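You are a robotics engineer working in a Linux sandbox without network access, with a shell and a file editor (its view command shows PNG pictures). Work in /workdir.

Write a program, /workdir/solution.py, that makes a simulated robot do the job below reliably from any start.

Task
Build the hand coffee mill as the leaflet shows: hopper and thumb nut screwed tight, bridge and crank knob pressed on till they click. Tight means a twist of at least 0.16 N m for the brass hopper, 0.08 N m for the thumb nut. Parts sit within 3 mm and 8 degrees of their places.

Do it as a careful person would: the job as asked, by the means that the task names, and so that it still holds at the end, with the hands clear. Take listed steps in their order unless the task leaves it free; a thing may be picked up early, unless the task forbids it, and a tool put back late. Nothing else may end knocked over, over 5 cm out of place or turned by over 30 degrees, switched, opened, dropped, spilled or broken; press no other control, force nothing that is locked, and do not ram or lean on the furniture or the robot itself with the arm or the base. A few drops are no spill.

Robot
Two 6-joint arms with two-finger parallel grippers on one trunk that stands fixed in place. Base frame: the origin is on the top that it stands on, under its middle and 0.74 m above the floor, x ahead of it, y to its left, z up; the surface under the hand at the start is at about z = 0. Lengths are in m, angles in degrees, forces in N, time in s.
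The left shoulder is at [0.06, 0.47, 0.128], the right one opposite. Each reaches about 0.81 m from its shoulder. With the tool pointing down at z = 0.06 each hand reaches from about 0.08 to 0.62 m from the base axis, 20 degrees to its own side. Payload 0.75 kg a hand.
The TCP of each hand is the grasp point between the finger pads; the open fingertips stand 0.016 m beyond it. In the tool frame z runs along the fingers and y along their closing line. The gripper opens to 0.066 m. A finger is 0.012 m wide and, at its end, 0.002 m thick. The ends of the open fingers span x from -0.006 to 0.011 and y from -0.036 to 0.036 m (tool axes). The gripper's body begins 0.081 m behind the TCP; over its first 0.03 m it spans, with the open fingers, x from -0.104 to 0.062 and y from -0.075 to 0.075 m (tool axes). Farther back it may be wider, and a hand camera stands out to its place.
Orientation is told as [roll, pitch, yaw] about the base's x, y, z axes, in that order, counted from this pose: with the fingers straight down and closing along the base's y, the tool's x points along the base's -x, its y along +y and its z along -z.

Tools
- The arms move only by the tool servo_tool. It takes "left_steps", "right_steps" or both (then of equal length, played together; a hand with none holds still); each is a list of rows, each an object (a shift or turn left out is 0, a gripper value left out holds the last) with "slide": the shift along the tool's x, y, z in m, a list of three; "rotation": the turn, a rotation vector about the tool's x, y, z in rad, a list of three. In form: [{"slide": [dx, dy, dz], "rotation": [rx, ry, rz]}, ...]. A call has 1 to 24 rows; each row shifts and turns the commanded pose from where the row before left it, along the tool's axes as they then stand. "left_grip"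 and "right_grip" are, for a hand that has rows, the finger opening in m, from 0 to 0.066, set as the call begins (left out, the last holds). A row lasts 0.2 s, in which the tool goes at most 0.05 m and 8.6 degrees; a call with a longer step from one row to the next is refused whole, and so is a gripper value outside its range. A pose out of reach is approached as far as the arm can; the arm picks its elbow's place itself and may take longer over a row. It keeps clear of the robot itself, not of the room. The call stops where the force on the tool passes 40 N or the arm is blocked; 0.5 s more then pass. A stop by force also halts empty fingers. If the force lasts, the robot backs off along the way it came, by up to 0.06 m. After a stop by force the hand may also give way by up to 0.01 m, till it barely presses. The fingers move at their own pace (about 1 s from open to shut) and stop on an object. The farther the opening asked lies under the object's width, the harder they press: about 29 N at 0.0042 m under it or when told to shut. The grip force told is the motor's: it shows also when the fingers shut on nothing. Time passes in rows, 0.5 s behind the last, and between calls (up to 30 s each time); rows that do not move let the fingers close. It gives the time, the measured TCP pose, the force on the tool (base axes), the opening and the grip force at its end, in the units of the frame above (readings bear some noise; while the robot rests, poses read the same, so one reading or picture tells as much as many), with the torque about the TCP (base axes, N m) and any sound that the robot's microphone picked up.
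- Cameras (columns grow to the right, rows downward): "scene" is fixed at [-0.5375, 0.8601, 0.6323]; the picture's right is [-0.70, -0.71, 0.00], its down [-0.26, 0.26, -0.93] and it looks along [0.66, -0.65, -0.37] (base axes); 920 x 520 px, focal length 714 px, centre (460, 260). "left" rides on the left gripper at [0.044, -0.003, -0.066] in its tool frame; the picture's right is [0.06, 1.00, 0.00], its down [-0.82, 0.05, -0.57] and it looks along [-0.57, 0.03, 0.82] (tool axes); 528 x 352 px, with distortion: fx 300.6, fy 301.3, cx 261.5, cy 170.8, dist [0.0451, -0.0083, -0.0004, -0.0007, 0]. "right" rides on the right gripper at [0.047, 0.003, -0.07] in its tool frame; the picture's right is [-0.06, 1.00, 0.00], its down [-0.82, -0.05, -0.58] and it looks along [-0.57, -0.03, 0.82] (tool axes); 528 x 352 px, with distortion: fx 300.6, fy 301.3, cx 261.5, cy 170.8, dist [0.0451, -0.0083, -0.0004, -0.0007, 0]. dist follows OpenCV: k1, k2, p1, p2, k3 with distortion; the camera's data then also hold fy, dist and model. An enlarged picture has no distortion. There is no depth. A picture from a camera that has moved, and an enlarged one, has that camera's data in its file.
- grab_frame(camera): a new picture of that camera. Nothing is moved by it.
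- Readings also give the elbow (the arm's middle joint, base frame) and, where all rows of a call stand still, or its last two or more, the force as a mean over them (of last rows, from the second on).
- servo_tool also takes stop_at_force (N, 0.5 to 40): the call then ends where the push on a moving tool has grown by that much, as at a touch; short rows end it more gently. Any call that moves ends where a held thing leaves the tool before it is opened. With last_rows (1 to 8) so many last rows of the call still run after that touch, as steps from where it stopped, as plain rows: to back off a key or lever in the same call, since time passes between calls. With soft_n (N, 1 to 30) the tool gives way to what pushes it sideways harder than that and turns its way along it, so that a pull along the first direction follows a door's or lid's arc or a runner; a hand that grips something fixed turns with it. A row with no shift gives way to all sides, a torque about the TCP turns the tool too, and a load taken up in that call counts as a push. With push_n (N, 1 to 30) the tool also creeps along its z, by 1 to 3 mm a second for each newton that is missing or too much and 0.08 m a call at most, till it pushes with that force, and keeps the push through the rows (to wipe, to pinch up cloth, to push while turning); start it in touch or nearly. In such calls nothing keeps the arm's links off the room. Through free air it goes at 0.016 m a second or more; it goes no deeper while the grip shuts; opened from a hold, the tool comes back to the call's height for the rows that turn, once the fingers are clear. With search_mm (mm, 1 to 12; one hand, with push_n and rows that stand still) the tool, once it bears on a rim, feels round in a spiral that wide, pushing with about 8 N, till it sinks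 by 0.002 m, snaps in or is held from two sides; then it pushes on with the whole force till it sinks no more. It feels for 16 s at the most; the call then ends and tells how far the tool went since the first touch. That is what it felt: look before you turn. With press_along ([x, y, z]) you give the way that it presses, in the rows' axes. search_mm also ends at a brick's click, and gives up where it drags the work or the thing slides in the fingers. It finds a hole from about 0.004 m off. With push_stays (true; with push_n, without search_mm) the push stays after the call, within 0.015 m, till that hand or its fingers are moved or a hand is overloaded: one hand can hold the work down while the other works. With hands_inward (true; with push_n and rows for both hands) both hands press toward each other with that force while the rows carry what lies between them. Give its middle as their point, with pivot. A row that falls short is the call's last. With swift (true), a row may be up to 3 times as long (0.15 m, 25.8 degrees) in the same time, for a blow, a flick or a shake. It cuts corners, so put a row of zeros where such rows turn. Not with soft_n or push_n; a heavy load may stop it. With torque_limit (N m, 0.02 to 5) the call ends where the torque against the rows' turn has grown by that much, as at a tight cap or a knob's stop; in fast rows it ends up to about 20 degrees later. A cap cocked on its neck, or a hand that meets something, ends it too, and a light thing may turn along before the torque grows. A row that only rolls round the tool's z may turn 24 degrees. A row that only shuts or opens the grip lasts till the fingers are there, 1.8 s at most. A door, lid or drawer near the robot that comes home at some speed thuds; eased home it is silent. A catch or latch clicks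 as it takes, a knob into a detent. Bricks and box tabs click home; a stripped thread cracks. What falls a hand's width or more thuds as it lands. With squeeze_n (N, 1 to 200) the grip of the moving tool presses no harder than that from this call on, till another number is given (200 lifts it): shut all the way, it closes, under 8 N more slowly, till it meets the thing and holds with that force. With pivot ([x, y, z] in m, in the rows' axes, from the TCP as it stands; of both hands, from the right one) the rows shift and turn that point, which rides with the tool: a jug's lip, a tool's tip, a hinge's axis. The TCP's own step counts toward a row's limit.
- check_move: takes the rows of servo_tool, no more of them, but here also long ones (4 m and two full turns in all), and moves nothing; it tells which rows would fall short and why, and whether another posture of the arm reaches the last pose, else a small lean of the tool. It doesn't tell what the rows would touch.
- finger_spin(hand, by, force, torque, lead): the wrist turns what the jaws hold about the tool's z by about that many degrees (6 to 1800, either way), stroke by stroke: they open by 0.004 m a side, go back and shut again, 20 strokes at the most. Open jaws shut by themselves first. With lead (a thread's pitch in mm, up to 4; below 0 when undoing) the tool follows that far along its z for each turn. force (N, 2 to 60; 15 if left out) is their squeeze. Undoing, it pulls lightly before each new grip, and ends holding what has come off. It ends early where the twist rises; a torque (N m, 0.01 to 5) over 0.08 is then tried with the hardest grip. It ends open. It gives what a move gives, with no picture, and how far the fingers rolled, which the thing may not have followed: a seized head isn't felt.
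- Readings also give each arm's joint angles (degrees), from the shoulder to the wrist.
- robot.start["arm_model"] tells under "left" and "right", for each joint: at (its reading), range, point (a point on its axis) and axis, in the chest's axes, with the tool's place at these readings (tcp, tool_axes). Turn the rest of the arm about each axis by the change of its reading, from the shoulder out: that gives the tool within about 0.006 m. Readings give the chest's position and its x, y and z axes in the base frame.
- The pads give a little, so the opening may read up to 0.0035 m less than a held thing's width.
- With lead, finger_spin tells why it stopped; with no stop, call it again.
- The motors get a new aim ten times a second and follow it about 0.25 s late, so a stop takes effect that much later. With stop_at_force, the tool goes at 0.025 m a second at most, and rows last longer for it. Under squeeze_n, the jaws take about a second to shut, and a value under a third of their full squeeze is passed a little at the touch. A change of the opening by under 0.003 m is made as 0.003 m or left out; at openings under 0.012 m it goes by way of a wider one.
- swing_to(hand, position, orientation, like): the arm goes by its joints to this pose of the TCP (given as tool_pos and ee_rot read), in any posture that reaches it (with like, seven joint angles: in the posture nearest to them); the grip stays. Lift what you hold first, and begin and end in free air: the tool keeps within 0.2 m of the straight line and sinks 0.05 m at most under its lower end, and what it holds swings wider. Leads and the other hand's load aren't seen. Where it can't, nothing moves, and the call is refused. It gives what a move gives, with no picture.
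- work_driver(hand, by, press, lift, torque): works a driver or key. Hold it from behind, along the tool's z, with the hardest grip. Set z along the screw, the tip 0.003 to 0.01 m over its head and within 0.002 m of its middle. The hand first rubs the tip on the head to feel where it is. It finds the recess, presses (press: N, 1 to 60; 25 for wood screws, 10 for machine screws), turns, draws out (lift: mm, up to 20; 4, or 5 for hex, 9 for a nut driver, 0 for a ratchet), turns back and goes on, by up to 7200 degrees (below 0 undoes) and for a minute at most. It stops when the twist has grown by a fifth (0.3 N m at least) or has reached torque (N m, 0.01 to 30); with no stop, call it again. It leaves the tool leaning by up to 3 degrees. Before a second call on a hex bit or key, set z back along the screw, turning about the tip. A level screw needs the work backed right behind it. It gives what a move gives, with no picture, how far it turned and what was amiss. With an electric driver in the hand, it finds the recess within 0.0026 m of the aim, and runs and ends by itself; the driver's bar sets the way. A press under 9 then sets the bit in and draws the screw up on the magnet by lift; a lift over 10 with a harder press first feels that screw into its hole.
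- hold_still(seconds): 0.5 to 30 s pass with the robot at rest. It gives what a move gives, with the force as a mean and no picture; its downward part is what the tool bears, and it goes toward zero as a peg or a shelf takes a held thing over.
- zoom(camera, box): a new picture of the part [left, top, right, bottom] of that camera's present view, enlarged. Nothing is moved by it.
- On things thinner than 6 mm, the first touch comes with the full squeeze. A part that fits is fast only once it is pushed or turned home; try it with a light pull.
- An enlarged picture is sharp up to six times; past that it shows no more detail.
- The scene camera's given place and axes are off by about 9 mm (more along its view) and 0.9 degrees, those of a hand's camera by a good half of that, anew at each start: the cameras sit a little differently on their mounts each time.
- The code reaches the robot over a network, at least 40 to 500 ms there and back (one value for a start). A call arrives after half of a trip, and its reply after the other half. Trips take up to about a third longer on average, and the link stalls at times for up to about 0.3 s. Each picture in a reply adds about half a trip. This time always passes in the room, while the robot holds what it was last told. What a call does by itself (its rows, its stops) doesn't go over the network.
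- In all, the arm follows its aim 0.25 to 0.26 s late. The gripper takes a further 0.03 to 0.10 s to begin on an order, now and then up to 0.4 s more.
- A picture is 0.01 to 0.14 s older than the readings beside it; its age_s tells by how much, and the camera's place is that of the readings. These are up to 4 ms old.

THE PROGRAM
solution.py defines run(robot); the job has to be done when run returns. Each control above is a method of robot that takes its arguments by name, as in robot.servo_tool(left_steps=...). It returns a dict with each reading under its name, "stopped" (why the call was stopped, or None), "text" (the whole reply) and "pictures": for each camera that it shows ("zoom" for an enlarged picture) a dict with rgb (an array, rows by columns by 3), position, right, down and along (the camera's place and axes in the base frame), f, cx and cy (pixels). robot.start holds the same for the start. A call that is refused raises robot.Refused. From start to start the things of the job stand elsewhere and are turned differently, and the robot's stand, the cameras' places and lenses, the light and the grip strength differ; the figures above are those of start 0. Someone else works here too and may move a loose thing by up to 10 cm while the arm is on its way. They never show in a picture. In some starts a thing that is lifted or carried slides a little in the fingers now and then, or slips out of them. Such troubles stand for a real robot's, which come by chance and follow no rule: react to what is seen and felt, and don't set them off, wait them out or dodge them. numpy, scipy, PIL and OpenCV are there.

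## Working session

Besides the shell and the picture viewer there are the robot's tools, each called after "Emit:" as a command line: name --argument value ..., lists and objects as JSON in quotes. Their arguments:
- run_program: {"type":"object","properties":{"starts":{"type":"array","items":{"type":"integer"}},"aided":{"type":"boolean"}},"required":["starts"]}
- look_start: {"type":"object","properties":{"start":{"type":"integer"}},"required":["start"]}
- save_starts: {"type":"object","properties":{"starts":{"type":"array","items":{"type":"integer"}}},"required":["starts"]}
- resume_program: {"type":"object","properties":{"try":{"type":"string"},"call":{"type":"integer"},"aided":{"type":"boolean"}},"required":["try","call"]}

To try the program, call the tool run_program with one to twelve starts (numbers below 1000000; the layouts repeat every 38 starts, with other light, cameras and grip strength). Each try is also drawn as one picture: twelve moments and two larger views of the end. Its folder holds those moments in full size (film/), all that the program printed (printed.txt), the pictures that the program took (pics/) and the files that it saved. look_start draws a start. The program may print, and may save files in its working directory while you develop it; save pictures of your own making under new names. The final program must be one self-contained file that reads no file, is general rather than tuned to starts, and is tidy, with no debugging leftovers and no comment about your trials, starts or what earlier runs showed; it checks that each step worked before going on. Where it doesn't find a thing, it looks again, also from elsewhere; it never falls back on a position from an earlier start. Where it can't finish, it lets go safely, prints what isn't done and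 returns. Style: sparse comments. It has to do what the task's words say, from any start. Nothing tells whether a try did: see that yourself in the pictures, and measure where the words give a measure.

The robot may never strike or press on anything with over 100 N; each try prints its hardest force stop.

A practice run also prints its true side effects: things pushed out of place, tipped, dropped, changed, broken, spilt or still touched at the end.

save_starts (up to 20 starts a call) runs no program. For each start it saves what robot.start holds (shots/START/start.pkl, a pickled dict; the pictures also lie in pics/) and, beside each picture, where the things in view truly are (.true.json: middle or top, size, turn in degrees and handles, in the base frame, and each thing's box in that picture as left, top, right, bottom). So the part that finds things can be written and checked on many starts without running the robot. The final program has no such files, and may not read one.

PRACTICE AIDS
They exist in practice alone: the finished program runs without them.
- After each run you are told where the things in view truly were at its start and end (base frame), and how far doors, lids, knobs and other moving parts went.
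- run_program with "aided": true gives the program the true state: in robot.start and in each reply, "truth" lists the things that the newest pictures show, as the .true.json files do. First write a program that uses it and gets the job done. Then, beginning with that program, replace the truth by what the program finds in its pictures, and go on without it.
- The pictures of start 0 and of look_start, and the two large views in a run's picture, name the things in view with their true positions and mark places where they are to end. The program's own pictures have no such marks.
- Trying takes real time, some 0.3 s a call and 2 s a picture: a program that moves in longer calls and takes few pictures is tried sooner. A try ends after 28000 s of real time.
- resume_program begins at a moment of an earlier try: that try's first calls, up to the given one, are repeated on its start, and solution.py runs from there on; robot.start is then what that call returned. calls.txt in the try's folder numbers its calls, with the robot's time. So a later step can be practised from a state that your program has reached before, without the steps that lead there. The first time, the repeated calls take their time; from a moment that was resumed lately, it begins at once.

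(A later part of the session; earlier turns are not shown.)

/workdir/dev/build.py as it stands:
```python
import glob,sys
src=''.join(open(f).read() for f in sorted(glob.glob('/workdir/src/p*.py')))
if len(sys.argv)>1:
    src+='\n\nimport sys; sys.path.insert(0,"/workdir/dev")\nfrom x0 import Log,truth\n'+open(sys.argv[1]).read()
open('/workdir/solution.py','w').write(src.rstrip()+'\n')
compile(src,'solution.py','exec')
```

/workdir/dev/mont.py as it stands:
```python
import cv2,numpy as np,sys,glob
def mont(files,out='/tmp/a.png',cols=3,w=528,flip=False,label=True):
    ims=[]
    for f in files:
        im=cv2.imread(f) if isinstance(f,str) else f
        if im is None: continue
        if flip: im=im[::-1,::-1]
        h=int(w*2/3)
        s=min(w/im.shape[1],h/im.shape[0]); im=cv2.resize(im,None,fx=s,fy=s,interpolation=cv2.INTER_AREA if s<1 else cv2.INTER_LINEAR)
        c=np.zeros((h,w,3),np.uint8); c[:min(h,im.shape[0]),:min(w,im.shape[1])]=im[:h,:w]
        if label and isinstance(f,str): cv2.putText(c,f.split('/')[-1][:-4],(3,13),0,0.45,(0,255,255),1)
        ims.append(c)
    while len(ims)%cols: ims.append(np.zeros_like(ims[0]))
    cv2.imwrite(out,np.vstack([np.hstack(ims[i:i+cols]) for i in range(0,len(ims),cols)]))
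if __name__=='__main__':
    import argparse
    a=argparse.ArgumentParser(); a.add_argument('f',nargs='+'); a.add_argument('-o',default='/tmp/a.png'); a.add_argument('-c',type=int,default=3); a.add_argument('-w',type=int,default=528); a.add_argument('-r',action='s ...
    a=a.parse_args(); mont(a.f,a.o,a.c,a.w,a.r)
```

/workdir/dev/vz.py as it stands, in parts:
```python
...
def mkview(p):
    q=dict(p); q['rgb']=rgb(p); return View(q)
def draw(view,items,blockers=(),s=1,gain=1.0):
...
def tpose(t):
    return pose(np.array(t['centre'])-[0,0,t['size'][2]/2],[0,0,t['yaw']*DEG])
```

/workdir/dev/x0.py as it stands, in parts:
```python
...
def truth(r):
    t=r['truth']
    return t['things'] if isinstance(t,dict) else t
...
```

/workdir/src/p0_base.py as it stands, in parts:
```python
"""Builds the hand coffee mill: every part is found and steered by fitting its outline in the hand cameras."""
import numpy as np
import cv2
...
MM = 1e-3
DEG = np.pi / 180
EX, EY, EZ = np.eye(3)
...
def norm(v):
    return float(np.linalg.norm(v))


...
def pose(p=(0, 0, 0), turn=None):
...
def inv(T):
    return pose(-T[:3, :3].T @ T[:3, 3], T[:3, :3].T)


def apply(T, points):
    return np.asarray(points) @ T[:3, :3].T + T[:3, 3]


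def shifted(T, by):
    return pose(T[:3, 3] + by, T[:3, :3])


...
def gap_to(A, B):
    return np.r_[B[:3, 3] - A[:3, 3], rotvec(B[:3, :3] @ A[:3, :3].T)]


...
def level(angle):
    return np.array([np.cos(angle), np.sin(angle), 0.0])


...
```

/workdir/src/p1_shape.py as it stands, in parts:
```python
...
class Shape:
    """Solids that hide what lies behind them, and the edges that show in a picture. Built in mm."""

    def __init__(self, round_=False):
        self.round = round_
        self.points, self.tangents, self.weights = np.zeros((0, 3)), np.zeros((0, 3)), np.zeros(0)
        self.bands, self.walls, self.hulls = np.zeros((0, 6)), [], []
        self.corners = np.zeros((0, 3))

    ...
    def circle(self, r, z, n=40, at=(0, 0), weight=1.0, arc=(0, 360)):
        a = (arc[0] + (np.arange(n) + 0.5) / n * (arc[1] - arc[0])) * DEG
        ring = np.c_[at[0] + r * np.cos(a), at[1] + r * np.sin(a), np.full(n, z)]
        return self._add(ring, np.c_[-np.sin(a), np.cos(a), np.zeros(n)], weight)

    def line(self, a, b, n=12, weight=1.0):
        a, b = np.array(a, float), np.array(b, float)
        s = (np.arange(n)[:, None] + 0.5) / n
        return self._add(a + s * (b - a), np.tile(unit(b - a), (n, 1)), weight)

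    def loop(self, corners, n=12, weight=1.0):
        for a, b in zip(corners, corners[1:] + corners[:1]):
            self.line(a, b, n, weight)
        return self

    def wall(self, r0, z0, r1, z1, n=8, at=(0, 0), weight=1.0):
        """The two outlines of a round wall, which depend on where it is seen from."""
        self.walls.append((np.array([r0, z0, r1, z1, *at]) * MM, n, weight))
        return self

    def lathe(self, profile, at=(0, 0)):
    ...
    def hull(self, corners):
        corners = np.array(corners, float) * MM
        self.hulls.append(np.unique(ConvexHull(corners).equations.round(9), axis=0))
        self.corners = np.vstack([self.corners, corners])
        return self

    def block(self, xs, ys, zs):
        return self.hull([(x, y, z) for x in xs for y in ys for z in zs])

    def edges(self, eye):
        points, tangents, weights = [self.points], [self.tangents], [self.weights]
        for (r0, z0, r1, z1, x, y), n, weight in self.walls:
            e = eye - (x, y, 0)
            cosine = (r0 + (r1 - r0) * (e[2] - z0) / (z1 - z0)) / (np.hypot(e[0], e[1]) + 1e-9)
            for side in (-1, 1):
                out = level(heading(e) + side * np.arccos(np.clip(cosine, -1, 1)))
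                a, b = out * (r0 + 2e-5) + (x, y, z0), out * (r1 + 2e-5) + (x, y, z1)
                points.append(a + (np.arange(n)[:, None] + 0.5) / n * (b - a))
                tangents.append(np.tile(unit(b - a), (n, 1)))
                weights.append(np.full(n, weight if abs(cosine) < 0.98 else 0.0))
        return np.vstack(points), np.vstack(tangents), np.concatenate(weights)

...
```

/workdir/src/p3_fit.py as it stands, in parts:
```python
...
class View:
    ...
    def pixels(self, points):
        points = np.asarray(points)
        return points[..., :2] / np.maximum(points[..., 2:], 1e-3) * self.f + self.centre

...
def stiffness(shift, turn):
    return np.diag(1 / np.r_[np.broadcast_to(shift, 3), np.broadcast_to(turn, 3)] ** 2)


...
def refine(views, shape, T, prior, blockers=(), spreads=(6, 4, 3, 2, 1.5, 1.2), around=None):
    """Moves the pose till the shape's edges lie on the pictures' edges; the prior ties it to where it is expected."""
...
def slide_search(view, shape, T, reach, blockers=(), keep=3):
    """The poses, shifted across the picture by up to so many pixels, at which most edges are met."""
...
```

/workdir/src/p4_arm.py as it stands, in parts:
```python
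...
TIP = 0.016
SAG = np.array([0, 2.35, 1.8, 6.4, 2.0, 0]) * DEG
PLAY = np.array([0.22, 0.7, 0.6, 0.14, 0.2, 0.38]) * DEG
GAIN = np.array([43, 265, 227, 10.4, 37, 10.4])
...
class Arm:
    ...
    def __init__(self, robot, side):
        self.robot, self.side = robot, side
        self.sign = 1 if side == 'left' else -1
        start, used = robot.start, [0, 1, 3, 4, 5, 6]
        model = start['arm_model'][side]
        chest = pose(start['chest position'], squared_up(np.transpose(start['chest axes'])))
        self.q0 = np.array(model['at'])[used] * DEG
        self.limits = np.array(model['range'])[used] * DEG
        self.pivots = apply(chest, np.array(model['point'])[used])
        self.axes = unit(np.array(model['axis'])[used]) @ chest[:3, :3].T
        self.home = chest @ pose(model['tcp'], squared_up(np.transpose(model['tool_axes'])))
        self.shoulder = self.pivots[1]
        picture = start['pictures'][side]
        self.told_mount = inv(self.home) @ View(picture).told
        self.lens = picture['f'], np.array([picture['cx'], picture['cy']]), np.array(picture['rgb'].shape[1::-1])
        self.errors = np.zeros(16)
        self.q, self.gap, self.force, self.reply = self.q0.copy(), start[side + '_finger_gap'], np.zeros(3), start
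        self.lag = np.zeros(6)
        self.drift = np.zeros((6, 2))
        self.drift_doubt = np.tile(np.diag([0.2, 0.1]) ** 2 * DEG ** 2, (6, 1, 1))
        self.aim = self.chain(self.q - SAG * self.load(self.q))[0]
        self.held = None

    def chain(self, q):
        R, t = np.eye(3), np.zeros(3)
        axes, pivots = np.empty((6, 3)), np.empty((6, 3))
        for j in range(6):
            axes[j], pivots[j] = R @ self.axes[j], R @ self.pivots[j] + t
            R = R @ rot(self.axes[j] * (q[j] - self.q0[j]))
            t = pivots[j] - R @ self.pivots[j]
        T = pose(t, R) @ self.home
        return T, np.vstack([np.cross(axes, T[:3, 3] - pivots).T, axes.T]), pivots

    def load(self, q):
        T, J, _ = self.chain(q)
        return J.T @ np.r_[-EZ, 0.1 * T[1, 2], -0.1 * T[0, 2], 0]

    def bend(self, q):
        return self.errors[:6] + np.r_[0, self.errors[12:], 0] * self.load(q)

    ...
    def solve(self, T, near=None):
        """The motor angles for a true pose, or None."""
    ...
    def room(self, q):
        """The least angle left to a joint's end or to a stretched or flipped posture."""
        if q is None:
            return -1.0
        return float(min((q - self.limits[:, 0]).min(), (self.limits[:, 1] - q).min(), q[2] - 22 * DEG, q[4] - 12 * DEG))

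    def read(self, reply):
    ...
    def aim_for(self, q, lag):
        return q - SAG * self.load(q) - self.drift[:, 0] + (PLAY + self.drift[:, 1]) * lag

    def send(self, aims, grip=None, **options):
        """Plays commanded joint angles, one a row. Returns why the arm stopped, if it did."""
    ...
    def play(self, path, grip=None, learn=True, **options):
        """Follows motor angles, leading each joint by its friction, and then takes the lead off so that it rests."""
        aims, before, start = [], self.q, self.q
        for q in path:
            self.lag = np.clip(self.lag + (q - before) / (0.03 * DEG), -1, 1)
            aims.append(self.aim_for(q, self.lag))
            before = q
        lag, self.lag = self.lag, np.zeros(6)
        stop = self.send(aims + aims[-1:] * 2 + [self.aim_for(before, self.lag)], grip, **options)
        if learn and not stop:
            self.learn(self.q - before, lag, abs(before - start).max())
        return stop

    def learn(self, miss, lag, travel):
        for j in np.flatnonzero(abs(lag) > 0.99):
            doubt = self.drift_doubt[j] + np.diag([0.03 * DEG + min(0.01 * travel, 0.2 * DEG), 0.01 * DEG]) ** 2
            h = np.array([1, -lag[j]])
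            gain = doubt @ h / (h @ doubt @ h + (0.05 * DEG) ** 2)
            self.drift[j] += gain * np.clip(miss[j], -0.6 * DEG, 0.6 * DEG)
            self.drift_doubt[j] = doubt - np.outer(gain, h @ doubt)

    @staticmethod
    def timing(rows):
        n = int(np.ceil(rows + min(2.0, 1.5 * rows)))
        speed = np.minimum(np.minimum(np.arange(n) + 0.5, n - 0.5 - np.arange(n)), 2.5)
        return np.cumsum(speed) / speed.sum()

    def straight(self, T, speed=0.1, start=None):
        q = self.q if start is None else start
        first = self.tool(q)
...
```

View /tmp/a.png

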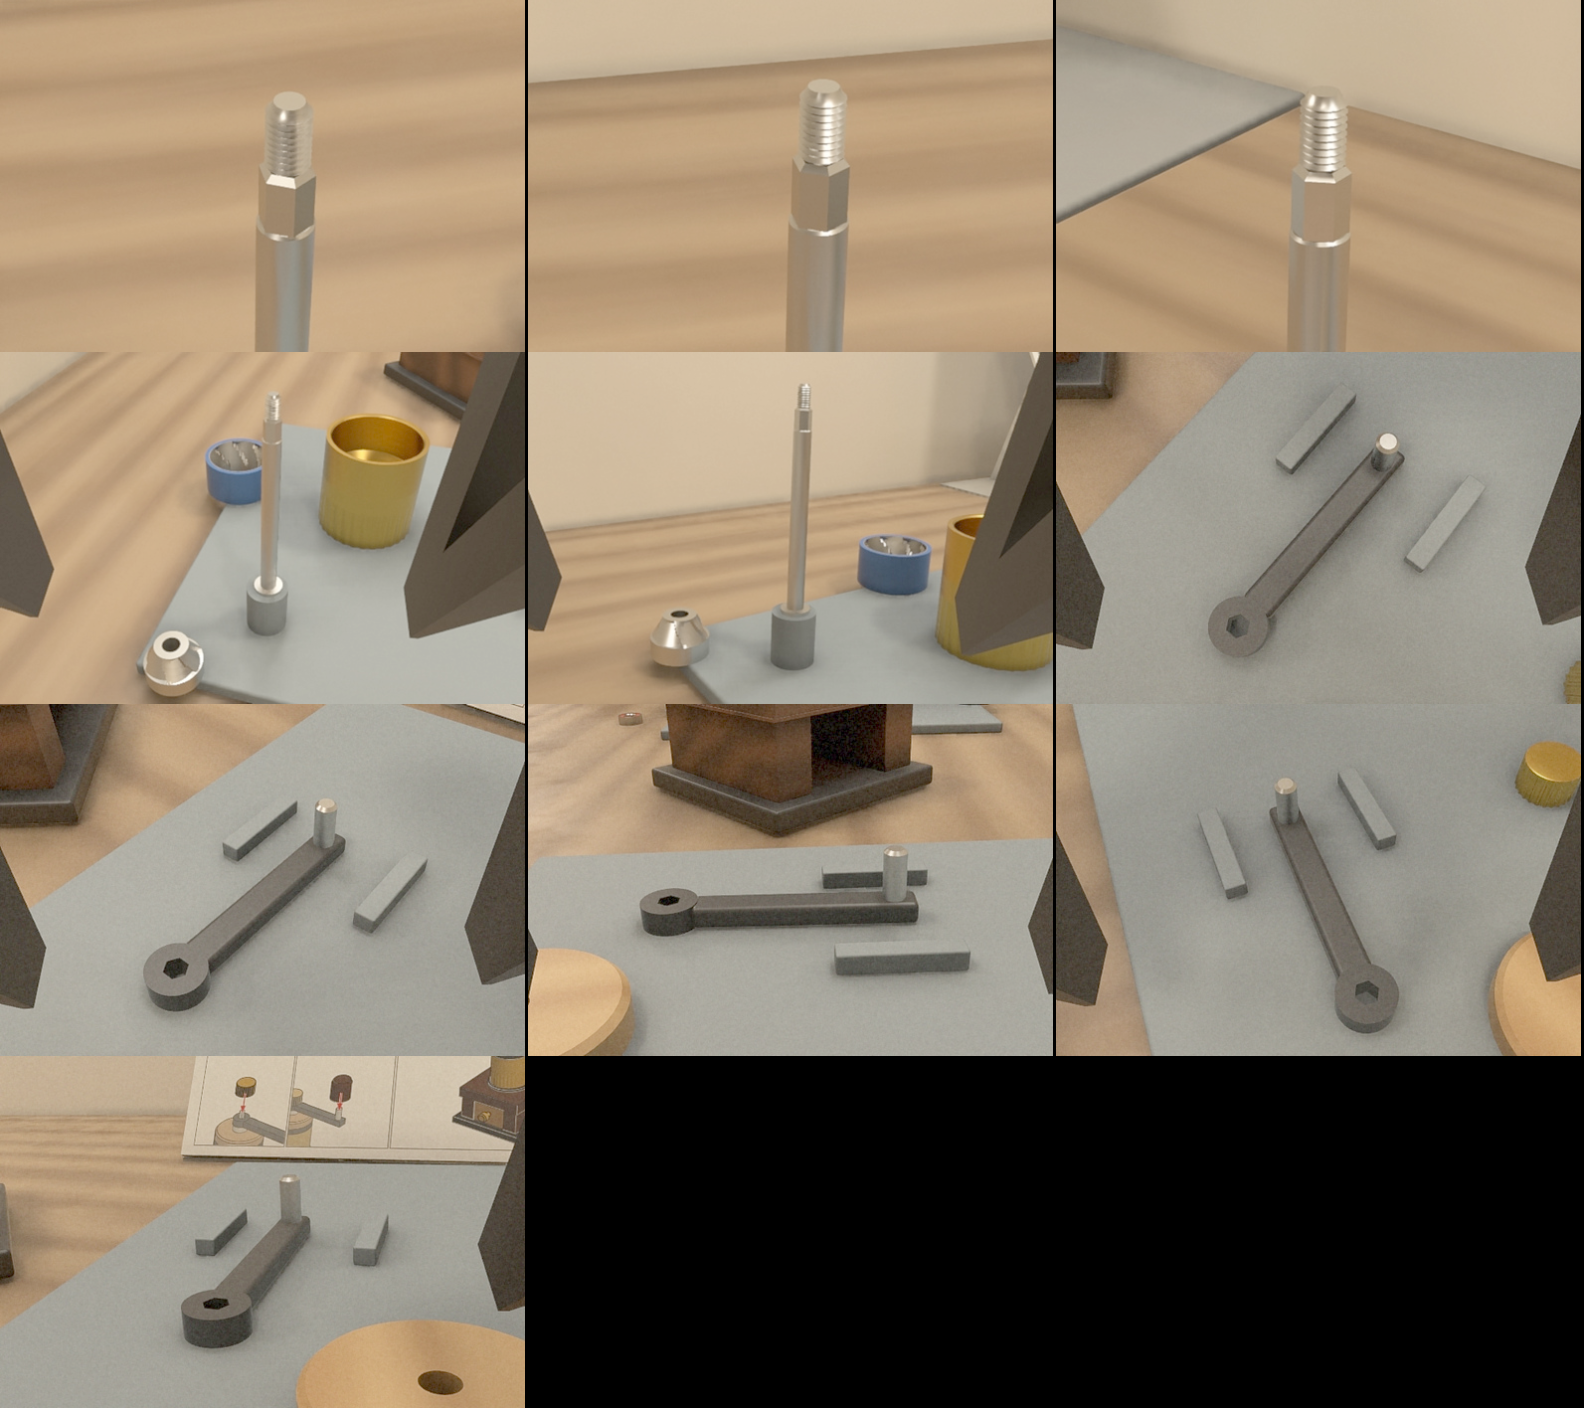

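```bash
cd /workdir; python3 - <<'E'
s=open('src/p1_shape.py').read()
s=s.replace("""    def __init__(self, round_=False):
        self.round = round_
""","""    def __init__(self):
""")
s=s.replace("""    def edges(self, eye):""","""    def turned(self, profile, unseen=(), walls=(), at=(0, 0)):
        \"\"\"A round solid with a circle at each corner of its profile.\"\"\"
        for k, (r, z) in enumerate(profile):
            if r > 0 and k not in unseen:
                self.circle(r, z, int(np.clip(3 * r, 14, 48)), at)
        for k in walls:
            self.wall(*profile[k], *profile[k + 1], int(np.clip(0.7 * abs(profile[k + 1][1] - profile[k][1]), 4, 16)), at)
        return self.lathe(profile, at)

    def edges(self, eye):""")
open('src/p1_shape.py','w').write(s)
E
cat > src/p2_parts.py <<'E'


# ---------------------------------------------------------------- the kit (mm, each part standing on z = 0)

def oblong(x, y, z):
    return [(-x, -y, z), (x, -y, z), (x, y, z), (-x, y, z)]


def hexagon(across, z):
    return [tuple(level(k * np.pi / 3) * across / np.sqrt(3) + z * EZ) for k in range(6)]


def case_shape(front=True):
    s = Shape()
    s.block((-61.5, 61.5), (-61.5, 61.5), (2, 14.2)).loop(oblong(61.5, 61.5, 14.3), 10).loop(oblong(61.5, 61.5, 2), 10, 0.6)
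    s.block((-56, 56), (-56, 56), (56, 76)).loop(oblong(56, 56, 76), 16).loop(oblong(56, 56, 56), 10, 0.6)
    for x, y, _ in oblong(1, 1, 0):
        s.line((56 * x, 56 * y, 56), (56 * x, 56 * y, 76), 4).line((52 * x, 52 * y, 14), (52 * x, 52 * y, 56), 6)
    a, b, c, d = oblong(52, 52, 14.3)
    s.line(b, c, 10).line(c, d, 10).line(d, a, 10)
    if front:
        s.block((-52, -28.6), (-52, 52), (14, 56)).block((28.6, 52), (-52, 52), (14, 56)).block((-29, 29), (40, 52), (14, 56))
        for x in (-1, 1):
            s.line((52 * x, -52, 14.3), (28.6 * x, -52, 14.3), 4).line((28.6 * x, -52, 14), (28.6 * x, -52, 56), 8)
    else:
        s.block((-52, 52), (-52, 52), (14, 56)).line(a, b, 10)
    collar = [(34, 76.05), (34, 80), (26.5, 80), (26.5, 90), (24.4, 90), (23.5, 89), (23.5, 80), (12.2, 80), (11.3, 79.1), (11.3, 76.05)]
    return s.turned(collar, (5, 8), (2,)).circle(4.25, 76.05, 14)


def drawer_shape():
    s, w, l, h, t = Shape(), 27.6, 45, 39.7, 3.1
    s.block((-w, t - w), (-l, l), (0, h)).block((w - t, w), (-l, l), (0, h)).block((-w, w), (-l, l), (0, 2))
    s.block((-w, w), (-l, t - l), (0, h)).block((-w, w), (l - t, l), (0, h))
    s.loop(oblong(w, l, h), 14).loop(oblong(w, l, 0), 14).loop(oblong(w - t, l - t, h), 14).loop(oblong(w - t, l - t, 2), 10, 0.5)
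    for x, y, _ in oblong(w, l, 0):
        s.line((x, y, 0), (x, y, h), 8)
    return s.hull([(8 * np.cos(a), y, 20 + 8 * np.sin(a)) for a in np.arange(8) * np.pi / 4 for y in (-64, -52)])


def spindle_shape():
    profile = [(0, 0), (3, 0), (4, 1), (4, 24.5), (7, 24.5), (7, 26.7), (4, 26.7), (4, 68), (4, 110.7), (3.4, 110.8),
               (3.4, 118.8), (2.95, 118.9), (2.95, 127.4), (1.9, 129), (0, 129)]
    s = Shape().turned(profile, (7, 9, 10, 11, 12), (2, 4, 6, 7, 11, 12))
    return s.wall(3.8, 111, 3.8, 118, 5, weight=0.5)


def hex_shape():
    s = Shape().lathe([(0, 90), (3.4, 90), (3.4, 118), (0, 118)]).loop(hexagon(7, 118), 4)
    for x, y, _ in hexagon(7, 0):
        s.line((x, y, 111.5), (x, y, 118), 10)
    return s


def crank_shape():
    s = Shape().lathe([(3.7, 0), (10, 0), (10, 8), (3.7, 8)]).wall(10, 0, 10, 8, 5).loop(hexagon(7.3, 8), 3)
    s.block((9, 85), (-5.2, 5.2), (0.5, 7.5))
    for z in (0, 8):
        s.circle(10, z, 32, arc=(32, 328))
    for z in (0.5, 7.5):
        s.line((11, -5.2, z), (85, -5.2, z), 16).line((11, 5.2, z), (85, 5.2, z), 16).line((85, -5.2, z), (85, 5.2, z), 4)
    return s.turned([(0, 7.5), (4, 7.5), (4, 25), (2.8, 26), (0, 26)], (2,), (1,), (78, 0))


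def bridge_shape():
    s = Shape().turned([(25.7, 0), (25.7, 6), (30, 6), (30, 14), (22, 14), (22, 0)], (1,), (0, 2))
    return s.turned([(14.6, 3), (14.6, 14), (12.1, 14), (11.3, 13.2), (11.3, 10), (4.7, 10), (4.7, 3)], (3, 6))


class Kind:
    """A part's looks, its bulk as rounded boxes (middle, half sizes, corner radius) and its height in the mill."""

    def __init__(self, name, shape, seat=0.0, bulk=None):
        self.name, self.shape, self.seat = name, shape, seat * MM
        low, high = shape.corners.min(0), shape.corners.max(0)
        self.middle, self.size, self.height, self.radius = (low + high) / 2, norm(high - low), high[2], -low[0]
        self.round = bulk is None
        r, h = self.radius / MM, self.height / MM / 2
        self.bulk = np.array(bulk or [(0, 0, h, r, r, h, r)], float) * MM


PLAIN_CASE, SPINDLE_HEX = case_shape(False), hex_shape()
CASE = Kind('case', case_shape(), 0, [(0, 0, 7, 61.5, 61.5, 7, 0), (0, 0, 45, 56, 56, 31, 0), (0, 0, 78, 34, 34, 2, 34)])
DRAWER = Kind('drawer', drawer_shape(), 14, [(0, 0, 20, 28, 45, 20, 0), (0, -55, 20, 8, 10, 8, 0)])
BEARING = Kind('bearing', Shape().turned([(11, 0), (11, 8), (4.9, 8), (4.3, 7.4), (4.3, 0)], (3, 4), (0,)).circle(9.2, 8, 28).circle(6.05, 8, 20), 76)
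SPINDLE = Kind('spindle', spindle_shape(), 59.5)
CONE = Kind('cone burr', Shape().turned([(14, 0), (14, 9), (12.1, 9), (8, 20), (4.3, 20), (4.3, 0)], (2, 5), (0, 2)), 86)
RING = Kind('ring burr', Shape().turned([(23, 0), (23, 26), (20, 26), (15, 0)], (), (0,)), 80)
HOPPER = Kind('hopper', Shape().turned([(30, 0), (30, 62), (27, 62), (27, 32.5), (19.3, 21), (26.6, 20), (26.6, 0)], (5, 6), (0,)), 80)
BRIDGE = Kind('bridge', bridge_shape(), 136)
LID = Kind('lid', Shape().turned([(30, 0), (30, 9), (28, 11), (4.5, 11), (4.5, 5.6), (26, 5.6), (26, 0)], (5, 6), (0,)), 150)
SPACER = Kind('spacer', Shape().turned([(9, 0), (9, 8), (5.15, 8), (4.35, 7.2), (4.35, 0.5)], (3,), (0,)), 161)
CRANK = Kind('crank', crank_shape(), 169, [(0, 0, 4, 10, 10, 4, 10), (47, 0, 4, 38, 5.2, 4, 0), (78, 0, 13, 4, 4, 13, 4)])
NUT = Kind('thumb nut', Shape().turned([(0, 0), (12, 0), (12, 14.6), (0, 15)], (), (1,)), 177)
KNOB = Kind('crank knob', Shape().turned([(0, 0), (14, 0), (14, 25), (12, 30), (0, 32)], (2,), (1, 2)), 177)
E
cd dev; cat > a24.py <<'E'
from vz import *
import pickle
L={e[0]:e for e in load(9)}
K=pickle.load(open('/workdir/runs/009_start14/keep.pkl','rb'))
TR={t['name']:t for t in truth(L[0][3])}
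ims=[]
for k in K:
    if k[0]=='crank':
        v=mkview(L[k[2]][3]['pictures']['zoom']); W=tpose(TR['crank'])@pose((-0.0375,0,0)); E=inv(k[4])@W
        fs=[refine([v],CRANK.shape,T1,stiffness(0.01,0.05),spreads=(10,8,6,5,4,3,2,1.5,1.2)) for sc,T1 in slide_search(v,CRANK.shape,E,50)]
        f=max(fs,key=lambda f:f.score)
        sc=[]
        for ph in range(0,60,5):
            s=Shape().loop(hexagon(7.3,8),6); sc.append(refine([v],s,f.T@pose(turn=EZ*ph*DEG),stiffness(0.0001,0.001),spreads=(1.5,)).score)
        print(round(f.score,2),np.array(sc))
        im=draw(v,[(CRANK.shape,f.T)],s=5,gain=2); c=(v.pixels(apply(f.T,(0,0,0.006)))*5).astype(int); ims.append(im[max(0,c[1]-176):c[1]+176,max(0,c[0]-264):c[0]+264])
    if k[0]=='spindle' and len(ims)<3:
        v=mkview(L[k[2]][3]['pictures']['zoom']); W=tpose(TR['spindle']); E=inv(k[4])@W
        fs=[refine([v],SPINDLE.shape,T1,stiffness(0.01,0.005),spreads=(10,8,6,5,4,3,2,1.5,1.2)) for sc,T1 in slide_search(v,SPINDLE.shape,E,90)]
        f=max(fs,key=lambda f:f.score)
        sc=[refine([v],SPINDLE_HEX,f.T@pose(turn=EZ*ph*DEG),stiffness(0.0001,0.001),spreads=(1.5,)).score for ph in range(0,60,3)]
        print(round(f.score,2),np.array(sc)); ph=3*np.argmax(sc)
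        im=draw(v,[(SPINDLE.shape,f.T),(SPINDLE_HEX,f.T@pose(turn=EZ*ph*DEG))],s=2,gain=1.5); c=(v.pixels(apply(f.T,(0,0,0.119)))*2).astype(int); ims.append(im[max(0,c[1]-176):c[1]+176,max(0,c[0]-264):c[0]+264])
mont(ims,'/tmp/a.png',3,528,True)
E
python3 a24.py
```

```text
0.76 [0.29 0.36 0.37 0.32 0.29 0.31 0.38 0.45 0.43 0.47 0.49 0.42 0.3  0.22 0.2  0.19 0.18 0.21 0.24 0.28]
0.74 [0.31 0.38 0.37 0.33 0.3  0.29 0.36 0.45 0.47 0.52 0.53 0.41 0.32 0.25 0.22 0.23 0.2  0.21 0.24 0.26]
0.58 [0.18 0.07 0.11 0.17 0.21 0.29 0.3  0.27 0.23 0.3  0.32 0.3  0.23 0.2  0.23 0.26 0.31 0.3  0.25 0.21]
0.67 [0.63 0.63 0.68 0.71 0.82 0.88 0.9  0.88 0.83 0.73 0.69 0.64]
0.83 [0.67 0.67 0.7  0.77 0.85 0.88 0.88 0.87 0.84 0.79 0.72 0.69]
0.76 [0.82 0.84 0.85 0.87 0.89 0.9  0.9  0.9  0.87 0.84 0.81 0.79]
0.79 [0.61 0.63 0.66 0.72 0.81 0.86 0.88 0.86 0.8  0.71 0.63 0.62]
0.77 [0.84 0.84 0.87 0.89 0.91 0.94 0.95 0.94 0.92 0.89 0.87 0.86]
```

View /tmp/a.png

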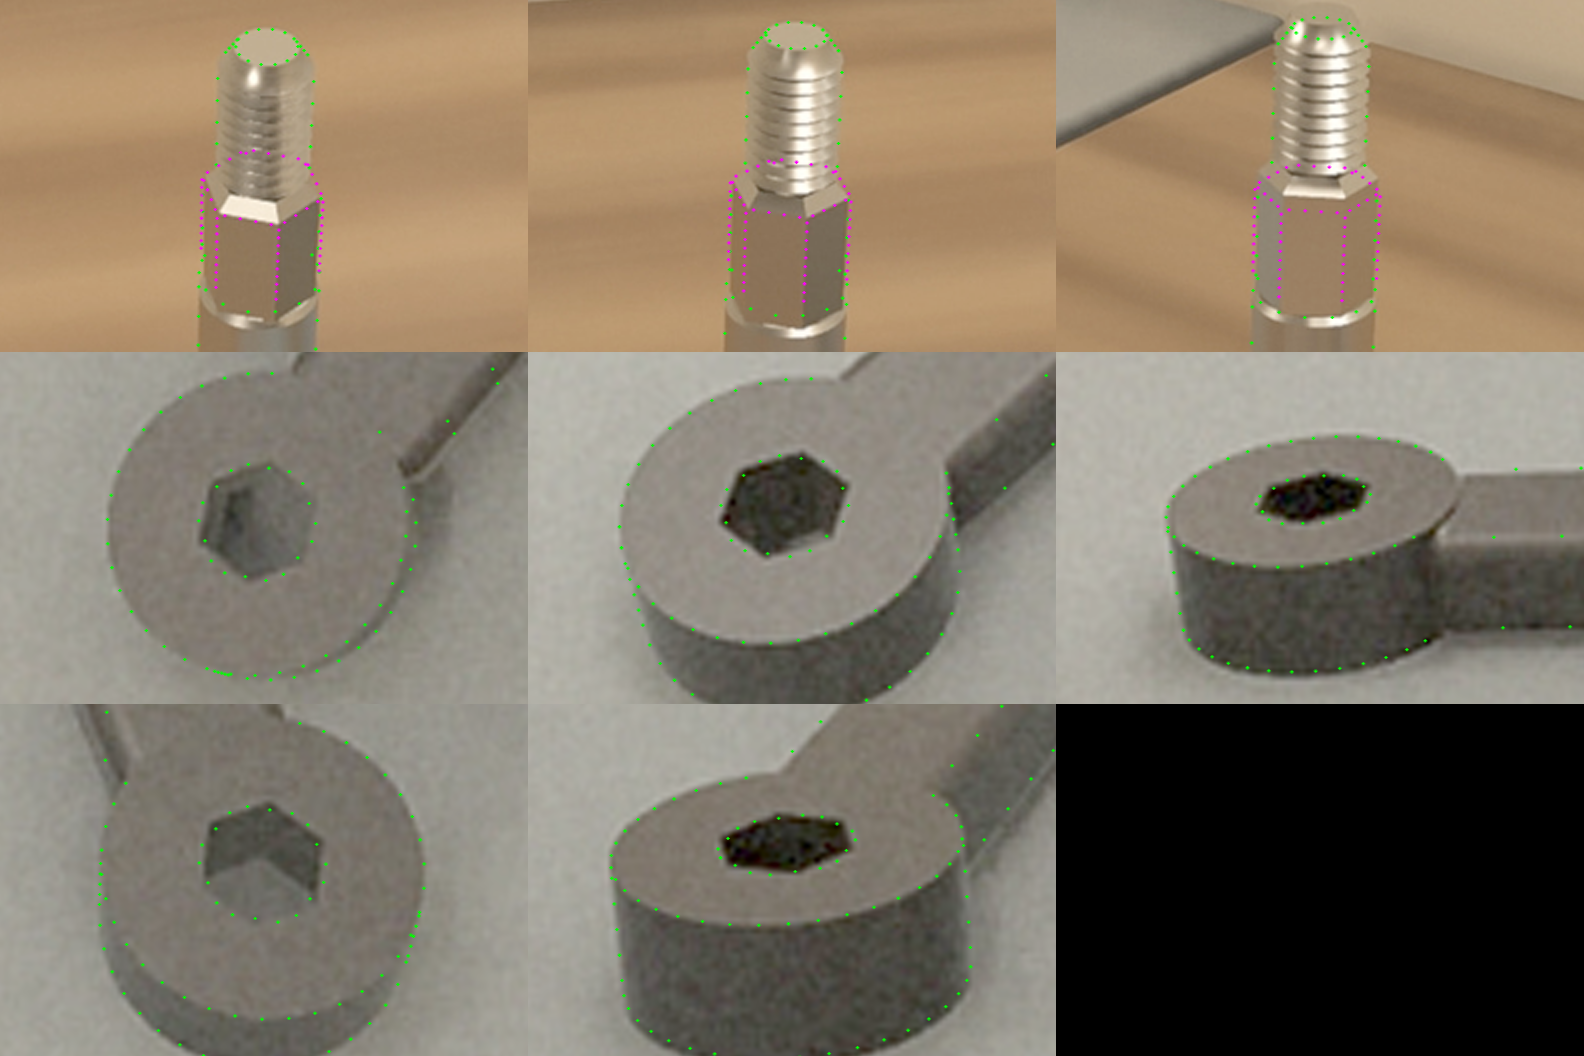

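```bash
cd /workdir; python3 - <<'E'
s=open('src/p2_parts.py').read()
s=s.replace("level(k * np.pi / 3) * across","level((k + 0.5) * np.pi / 3) * across")
s=s.replace("(3.4, 118), (0, 118)]).loop(hexagon(7, 118), 4)","(3.4, 118), (0, 118)]).loop(hexagon(6.7, 118), 4)").replace("for x, y, _ in hexagon(7, 0)","for x, y, _ in hexagon(6.7, 0)")
s=s.replace("(3.4, 90), (3.4, 118)","(3.2, 90), (3.2, 118)")
s=s.replace("hexagon(7.3, 8)","hexagon(7.2, 8)").replace("(0.5, 7.5)","(0.2, 6.8)").replace("[(0, 7.5), (4, 7.5)","[(0, 6.8), (4, 6.8)")
s=s.replace("(0, 0, 78, 34, 34, 2, 34)])","(0, 0, 83, 26.5, 26.5, 7, 26.5)])")
s=s.replace("SPINDLE = Kind('spindle', spindle_shape(), 59.5)","SPINDLE = Kind('spindle', spindle_shape(), 59.5)\nSPINDLE.bulk[0, [3, 4, 6]] = 4 * MM")
open('src/p2_parts.py','w').write(s)

s=open('src/p4_arm.py').read()
s=s.replace("SAG = np.array([0, 2.35, 1.8, 6.4, 2.0, 0]) * DEG","SAG = np.array([0, 2.2, 1.9, 6.4, 2.05, 0]) * DEG")
s=s.replace("PLAY = np.array([0.22, 0.7, 0.6, 0.14, 0.2, 0.38]) * DEG","PLAY = np.array([0.23, 0.65, 0.48, 0.1, 0.08, 0.35]) * DEG")
s=s.replace("""        self.drift = np.zeros((6, 2))
        self.drift_doubt = np.tile(np.diag([0.2, 0.1]) ** 2 * DEG ** 2, (6, 1, 1))
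""","""        self.drift, self.drift_doubt = np.zeros(6), (0.3 * DEG) ** 2
""")
s=s.replace("return q - SAG * self.load(q) - self.drift[:, 0] + (PLAY + self.drift[:, 1]) * lag","return q - SAG * self.load(q) - self.drift + PLAY * lag")
a=s.index("        lag, self.lag = self.lag, np.zeros(6)\n"); b=s.index("    @staticmethod")
s=s[:a]+'''        self.lag = np.zeros(6)
        stop = self.send(aims + aims[-1:] * 2 + [self.aim_for(before, self.lag)], grip, **options)
        if learn and not stop:
            self.learn(self.q - before, abs(before - start).max())
        return stop

    def learn(self, miss, travel):
        if abs(miss).max() > 1.3 * DEG:
            self.aim, self.drift_doubt = self.chain(self.aim_for(self.q, 0))[0], (0.3 * DEG) ** 2
            return
        doubt = self.drift_doubt + (0.05 * DEG + min(0.01 * travel, 0.15 * DEG)) ** 2
        gain = doubt / (doubt + (0.2 * DEG) ** 2)
        self.drift, self.drift_doubt = self.drift + gain * miss, (1 - gain) * doubt

'''+s[b:]
s=s.replace("q[2] - 22 * DEG, q[4] - 12 * DEG))","q[2] - 27 * DEG, 156 * DEG - q[2], q[4] - 12 * DEG))")
open('src/p4_arm.py','w').write(s)
E
cat > src/p6_room.py <<'E'


# ---------------------------------------------------------------- keeping clear

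FINGER = np.array([(16, -6, 11, 0, 3), (-10, -10.5, 14, 0, 14), (-40, -21, 20, 5, 28), (-81, -21, 20, 5, 42)], float)
HAND_BODY = ([(x, y, -96, 15) for x in (-20, 0, 20) for y in range(-60, 61, 20)] + [(47, 0, -76, 16), (47, 0, -96, 16)]
             + [(x, y, -97, 16) for x in (-42, -66, -90) for y in (-20, 0, 20)]
             + [(0, y, -130, 40) for y in (-25, 25)] + [(-70, 0, -130, 40), (0, 0, -170, 42), (0, 0, -205, 42)])


@lru_cache(64)
def hand_balls(gap_mm):
    balls = list(HAND_BODY)
    for z in (16, 11, 5, -2, -10, -20, -30, -42, -56, -70):
        x0, x1, y0, y1 = (np.interp(-z, -FINGER[:, 0], FINGER[:, k]) for k in range(1, 5))
        balls += [(x, s * (gap_mm / 2 + y), z, 0) for x in np.linspace(x0, x1, 4) for y in (y0, y1) for s in (-1, 1)]
    return np.array(balls) * MM


@lru_cache(64)
def finger_shape(gap_mm):
    shape = Shape()
    for side in (-1, 1):
        def at(x, y, z):
            return x, side * (gap_mm / 2 + y), z
        a, b, b2, c, d = at(-0.94, -0.15, 15.65), at(8.92, 0, 15.9), at(8.92, 1.55, 15.9), at(-10.24, 2.46, -10), at(13.9, 13.57, -10)
        shape.line(a, c, 16).line(a, b, 10).line(b, b2, 1).line(b2, d, 16)
        shape.hull([at(x, y, 16.2) for x in (-1.2, 9.2) for y in (-0.2, 2)]
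                   + [at(x, y, z) for z, x0, x1, y0, y1 in FINGER[1:3] for x in (x0, x1) for y in (y0, y1)])
    return shape


class Thing:
    def __init__(self, kind, T):
        self.kind, self.T = kind, T

    @property
    def middle(self):
        return apply(self.T, self.kind.middle)


class Space:
    """Rounded boxes, and how near balls come to them."""

    def __init__(self, solids):
        backs = np.array([inv(T @ pose(box[:3])) for T, box in solids])
        self.turns, self.shifts = backs[:, :3, :3].transpose(0, 2, 1), backs[:, None, :3, 3]
        boxes = np.array([box for _, box in solids])[:, None]
        self.core, self.corner = boxes[..., 3:6] - boxes[..., 6:] * (1, 1, 0), boxes[..., 6]

    def distances(self, points):
        x, y, z = np.moveaxis(abs(points @ self.turns + self.shifts) - self.core, 2, 0)
        side = np.hypot(np.maximum(x, 0), np.maximum(y, 0)) + np.minimum(np.maximum(x, y), 0) - self.corner
        return (np.hypot(np.maximum(side, 0), np.maximum(z, 0)) + np.minimum(np.maximum(side, z), 0)).min(0)

    def clearance(self, balls):
        return float((self.distances(balls[:, :3]) - balls[:, 3]).min())


def placed(T, balls):
    return np.c_[apply(T, balls[:, :3]), balls[:, 3]]


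def arm_balls(arm, q, gap=None, held=None):
    """Balls round the fingers, the hand, the forearm and what is held."""
    tool, _, pivots = arm.chain(q + arm.bend(q))
    forearm = pivots[2] + np.linspace(0, 0.8, 5)[:, None] * (pivots[4] - pivots[2])
    balls = [placed(tool, hand_balls(round((arm.gap if gap is None else gap) / MM))), np.c_[forearm, np.full(5, 0.04)]]
    if held is not None:
        corners = apply(tool @ held.T, held.kind.shape.corners)
        balls.append(np.c_[corners, np.zeros(len(corners))])
    return np.vstack(balls)


def tucked(arm, q, floor, outer):
    """The posture with the hand raised to a height and the wrist drawn into easy reach."""
    T = arm.tool(q)
    wrist = T[:3, 3] - 0.2 * T[:3, 2] - arm.shoulder
    rise = max(floor - T[2, 3], 0)
    out = np.hypot(wrist[0], wrist[1])
    limit = np.sqrt(max(0.57 ** 2 - (wrist[2] + rise) ** 2, 0.04))
    return arm.solve(shifted(T, np.r_[wrist[:2] * (np.clip(out, 0.3, min(outer, limit)) / out - 1), rise]), q)


def sweep(arm, a, b):
    A, B = arm.tool(a), arm.tool(b)
    rows = max(norm(B[:3, 3] - A[:3, 3]) / 0.036, abs(b - a).max() / (7 * DEG), norm(gap_to(A, B)[3:]) / (7 * DEG), 0.01)
    return [a + s * (b - a) for s in arm.timing(rows)]


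def route(arm, space, goal, margin=0.02):
    """Motor angles, one set a row, that lead to the goal clear of everything; or None."""
    ends = [(arm.tool(q)[:3, 3], space.clearance(arm_balls(arm, q, held=arm.held)) - 2 * MM) for q in (arm.q, goal)]

    def clear(q):
        tip = arm.tool(q)[:3, 3]
        need = min(margin, *(room + 0.15 * norm(tip - end) for end, room in ends))
        return space.clearance(arm_balls(arm, q, held=arm.held)) > need

    def detours():
        yield []
        for floor in (0.08, 0.12, 0.16, 0.2, 0.24, 0.29):
            for outer in (0.6, 0.45, 0.35):
                first, last = tucked(arm, arm.q, floor, outer), tucked(arm, goal, floor, outer)
                yield from ([first], [last], [first, last])
        chance = np.random.default_rng(0)
        for _ in range(150):
            yield [tucked(arm, q + chance.normal(0, 0.2, 6), chance.uniform(0.05, 0.3), 0.6) for q in (arm.q, goal)]

    for vias in detours():
        if all(arm.room(q) > 0 for q in vias):
            stops = [arm.q] + vias + [goal]
            path = [q for a, b in zip(stops, stops[1:]) for q in sweep(arm, a, b)]
            if all(clear(q) for q in path[2::4] + path):
                return path
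    return None
E
sed -i 's/^import numpy as np$/from functools import lru_cache\n\nimport numpy as np/' src/p0_base.py
cat src/p4_arm.py | sed -n 115,175p
```

```text
    def aim_for(self, q, lag):
        return q - SAG * self.load(q) - self.drift + PLAY * lag

    def send(self, aims, grip=None, **options):
        """Plays commanded joint angles, one a row. Returns why the arm stopped, if it did."""
        rows = []
        for q in aims:
            T = self.chain(q)[0]
            first, gap = self.aim, gap_to(self.aim, T)
            parts = int(max(norm(gap[:3]) / 0.048, norm(gap[3:]) / (8.3 * DEG))) + 1
            for k in range(1, parts + 1):
                goal = nudged(first, gap * k / parts)
                step, self.aim = inv(self.aim) @ goal, goal
                rows.append({'slide': step[:3, 3].tolist(), 'rotation': rotvec(step).tolist()})
        if grip is not None:
            options[self.side + '_grip'] = float(np.clip(grip, 0, OPEN))
        rows = rows or [{'slide': [0.0, 0.0, 0.0]}]
        for first in range(0, len(rows), 24):
            reply = self.robot.servo_tool(**{self.side + '_steps': rows[first:first + 24]}, **options)
            options.pop(self.side + '_grip', None)
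            self.read(reply)
            if reply['stopped'] or 'short' in reply['text']:
                self.resync()
                return reply['stopped'] or 'fell short'
        return None

    def resync(self):
        self.aim, self.lag = self.chain(self.q)[0], np.zeros(6)

    def play(self, path, grip=None, learn=True, **options):
        """Follows motor angles, leading each joint by its friction, and then takes the lead off so that it rests."""
        aims, before, start = [], self.q, self.q
        for q in path:
            self.lag = np.clip(self.lag + (q - before) / (0.03 * DEG), -1, 1)
            aims.append(self.aim_for(q, self.lag))
            before = q
        self.lag = np.zeros(6)
        stop = self.send(aims + aims[-1:] * 2 + [self.aim_for(before, self.lag)], grip, **options)
        if learn and not stop:
            self.learn(self.q - before, abs(before - start).max())
        return stop

    def learn(self, miss, travel):
        if abs(miss).max() > 1.3 * DEG:
            self.aim, self.drift_doubt = self.chain(self.aim_for(self.q, 0))[0], (0.3 * DEG) ** 2
            return
        doubt = self.drift_doubt + (0.05 * DEG + min(0.01 * travel, 0.15 * DEG)) ** 2
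        gain = doubt / (doubt + (0.2 * DEG) ** 2)
        self.drift, self.drift_doubt = self.drift + gain * miss, (1 - gain) * doubt

    @staticmethod
    def timing(rows):
        n = int(np.ceil(rows + min(2.0, 1.5 * rows)))
        speed = np.minimum(np.minimum(np.arange(n) + 0.5, n - 0.5 - np.arange(n)), 2.5)
        return np.cumsum(speed) / speed.sum()

    def straight(self, T, speed=0.1, start=None):
        q = self.q if start is None else start
        first = self.tool(q)
        gap, path = gap_to(first, T), []
        for s in self.timing(max(norm(gap[:3]) / (0.2 * speed), norm(gap[3:]) / (6.5 * DEG), 0.01)):
```

```bash
cd /workdir; ls src; python3 dev/build.py && echo built
```

```text
p0_base.py
p1_shape.py
p2_parts.py
p3_fit.py
p4_arm.py
p5_calib.py
p6_room.py
built
```

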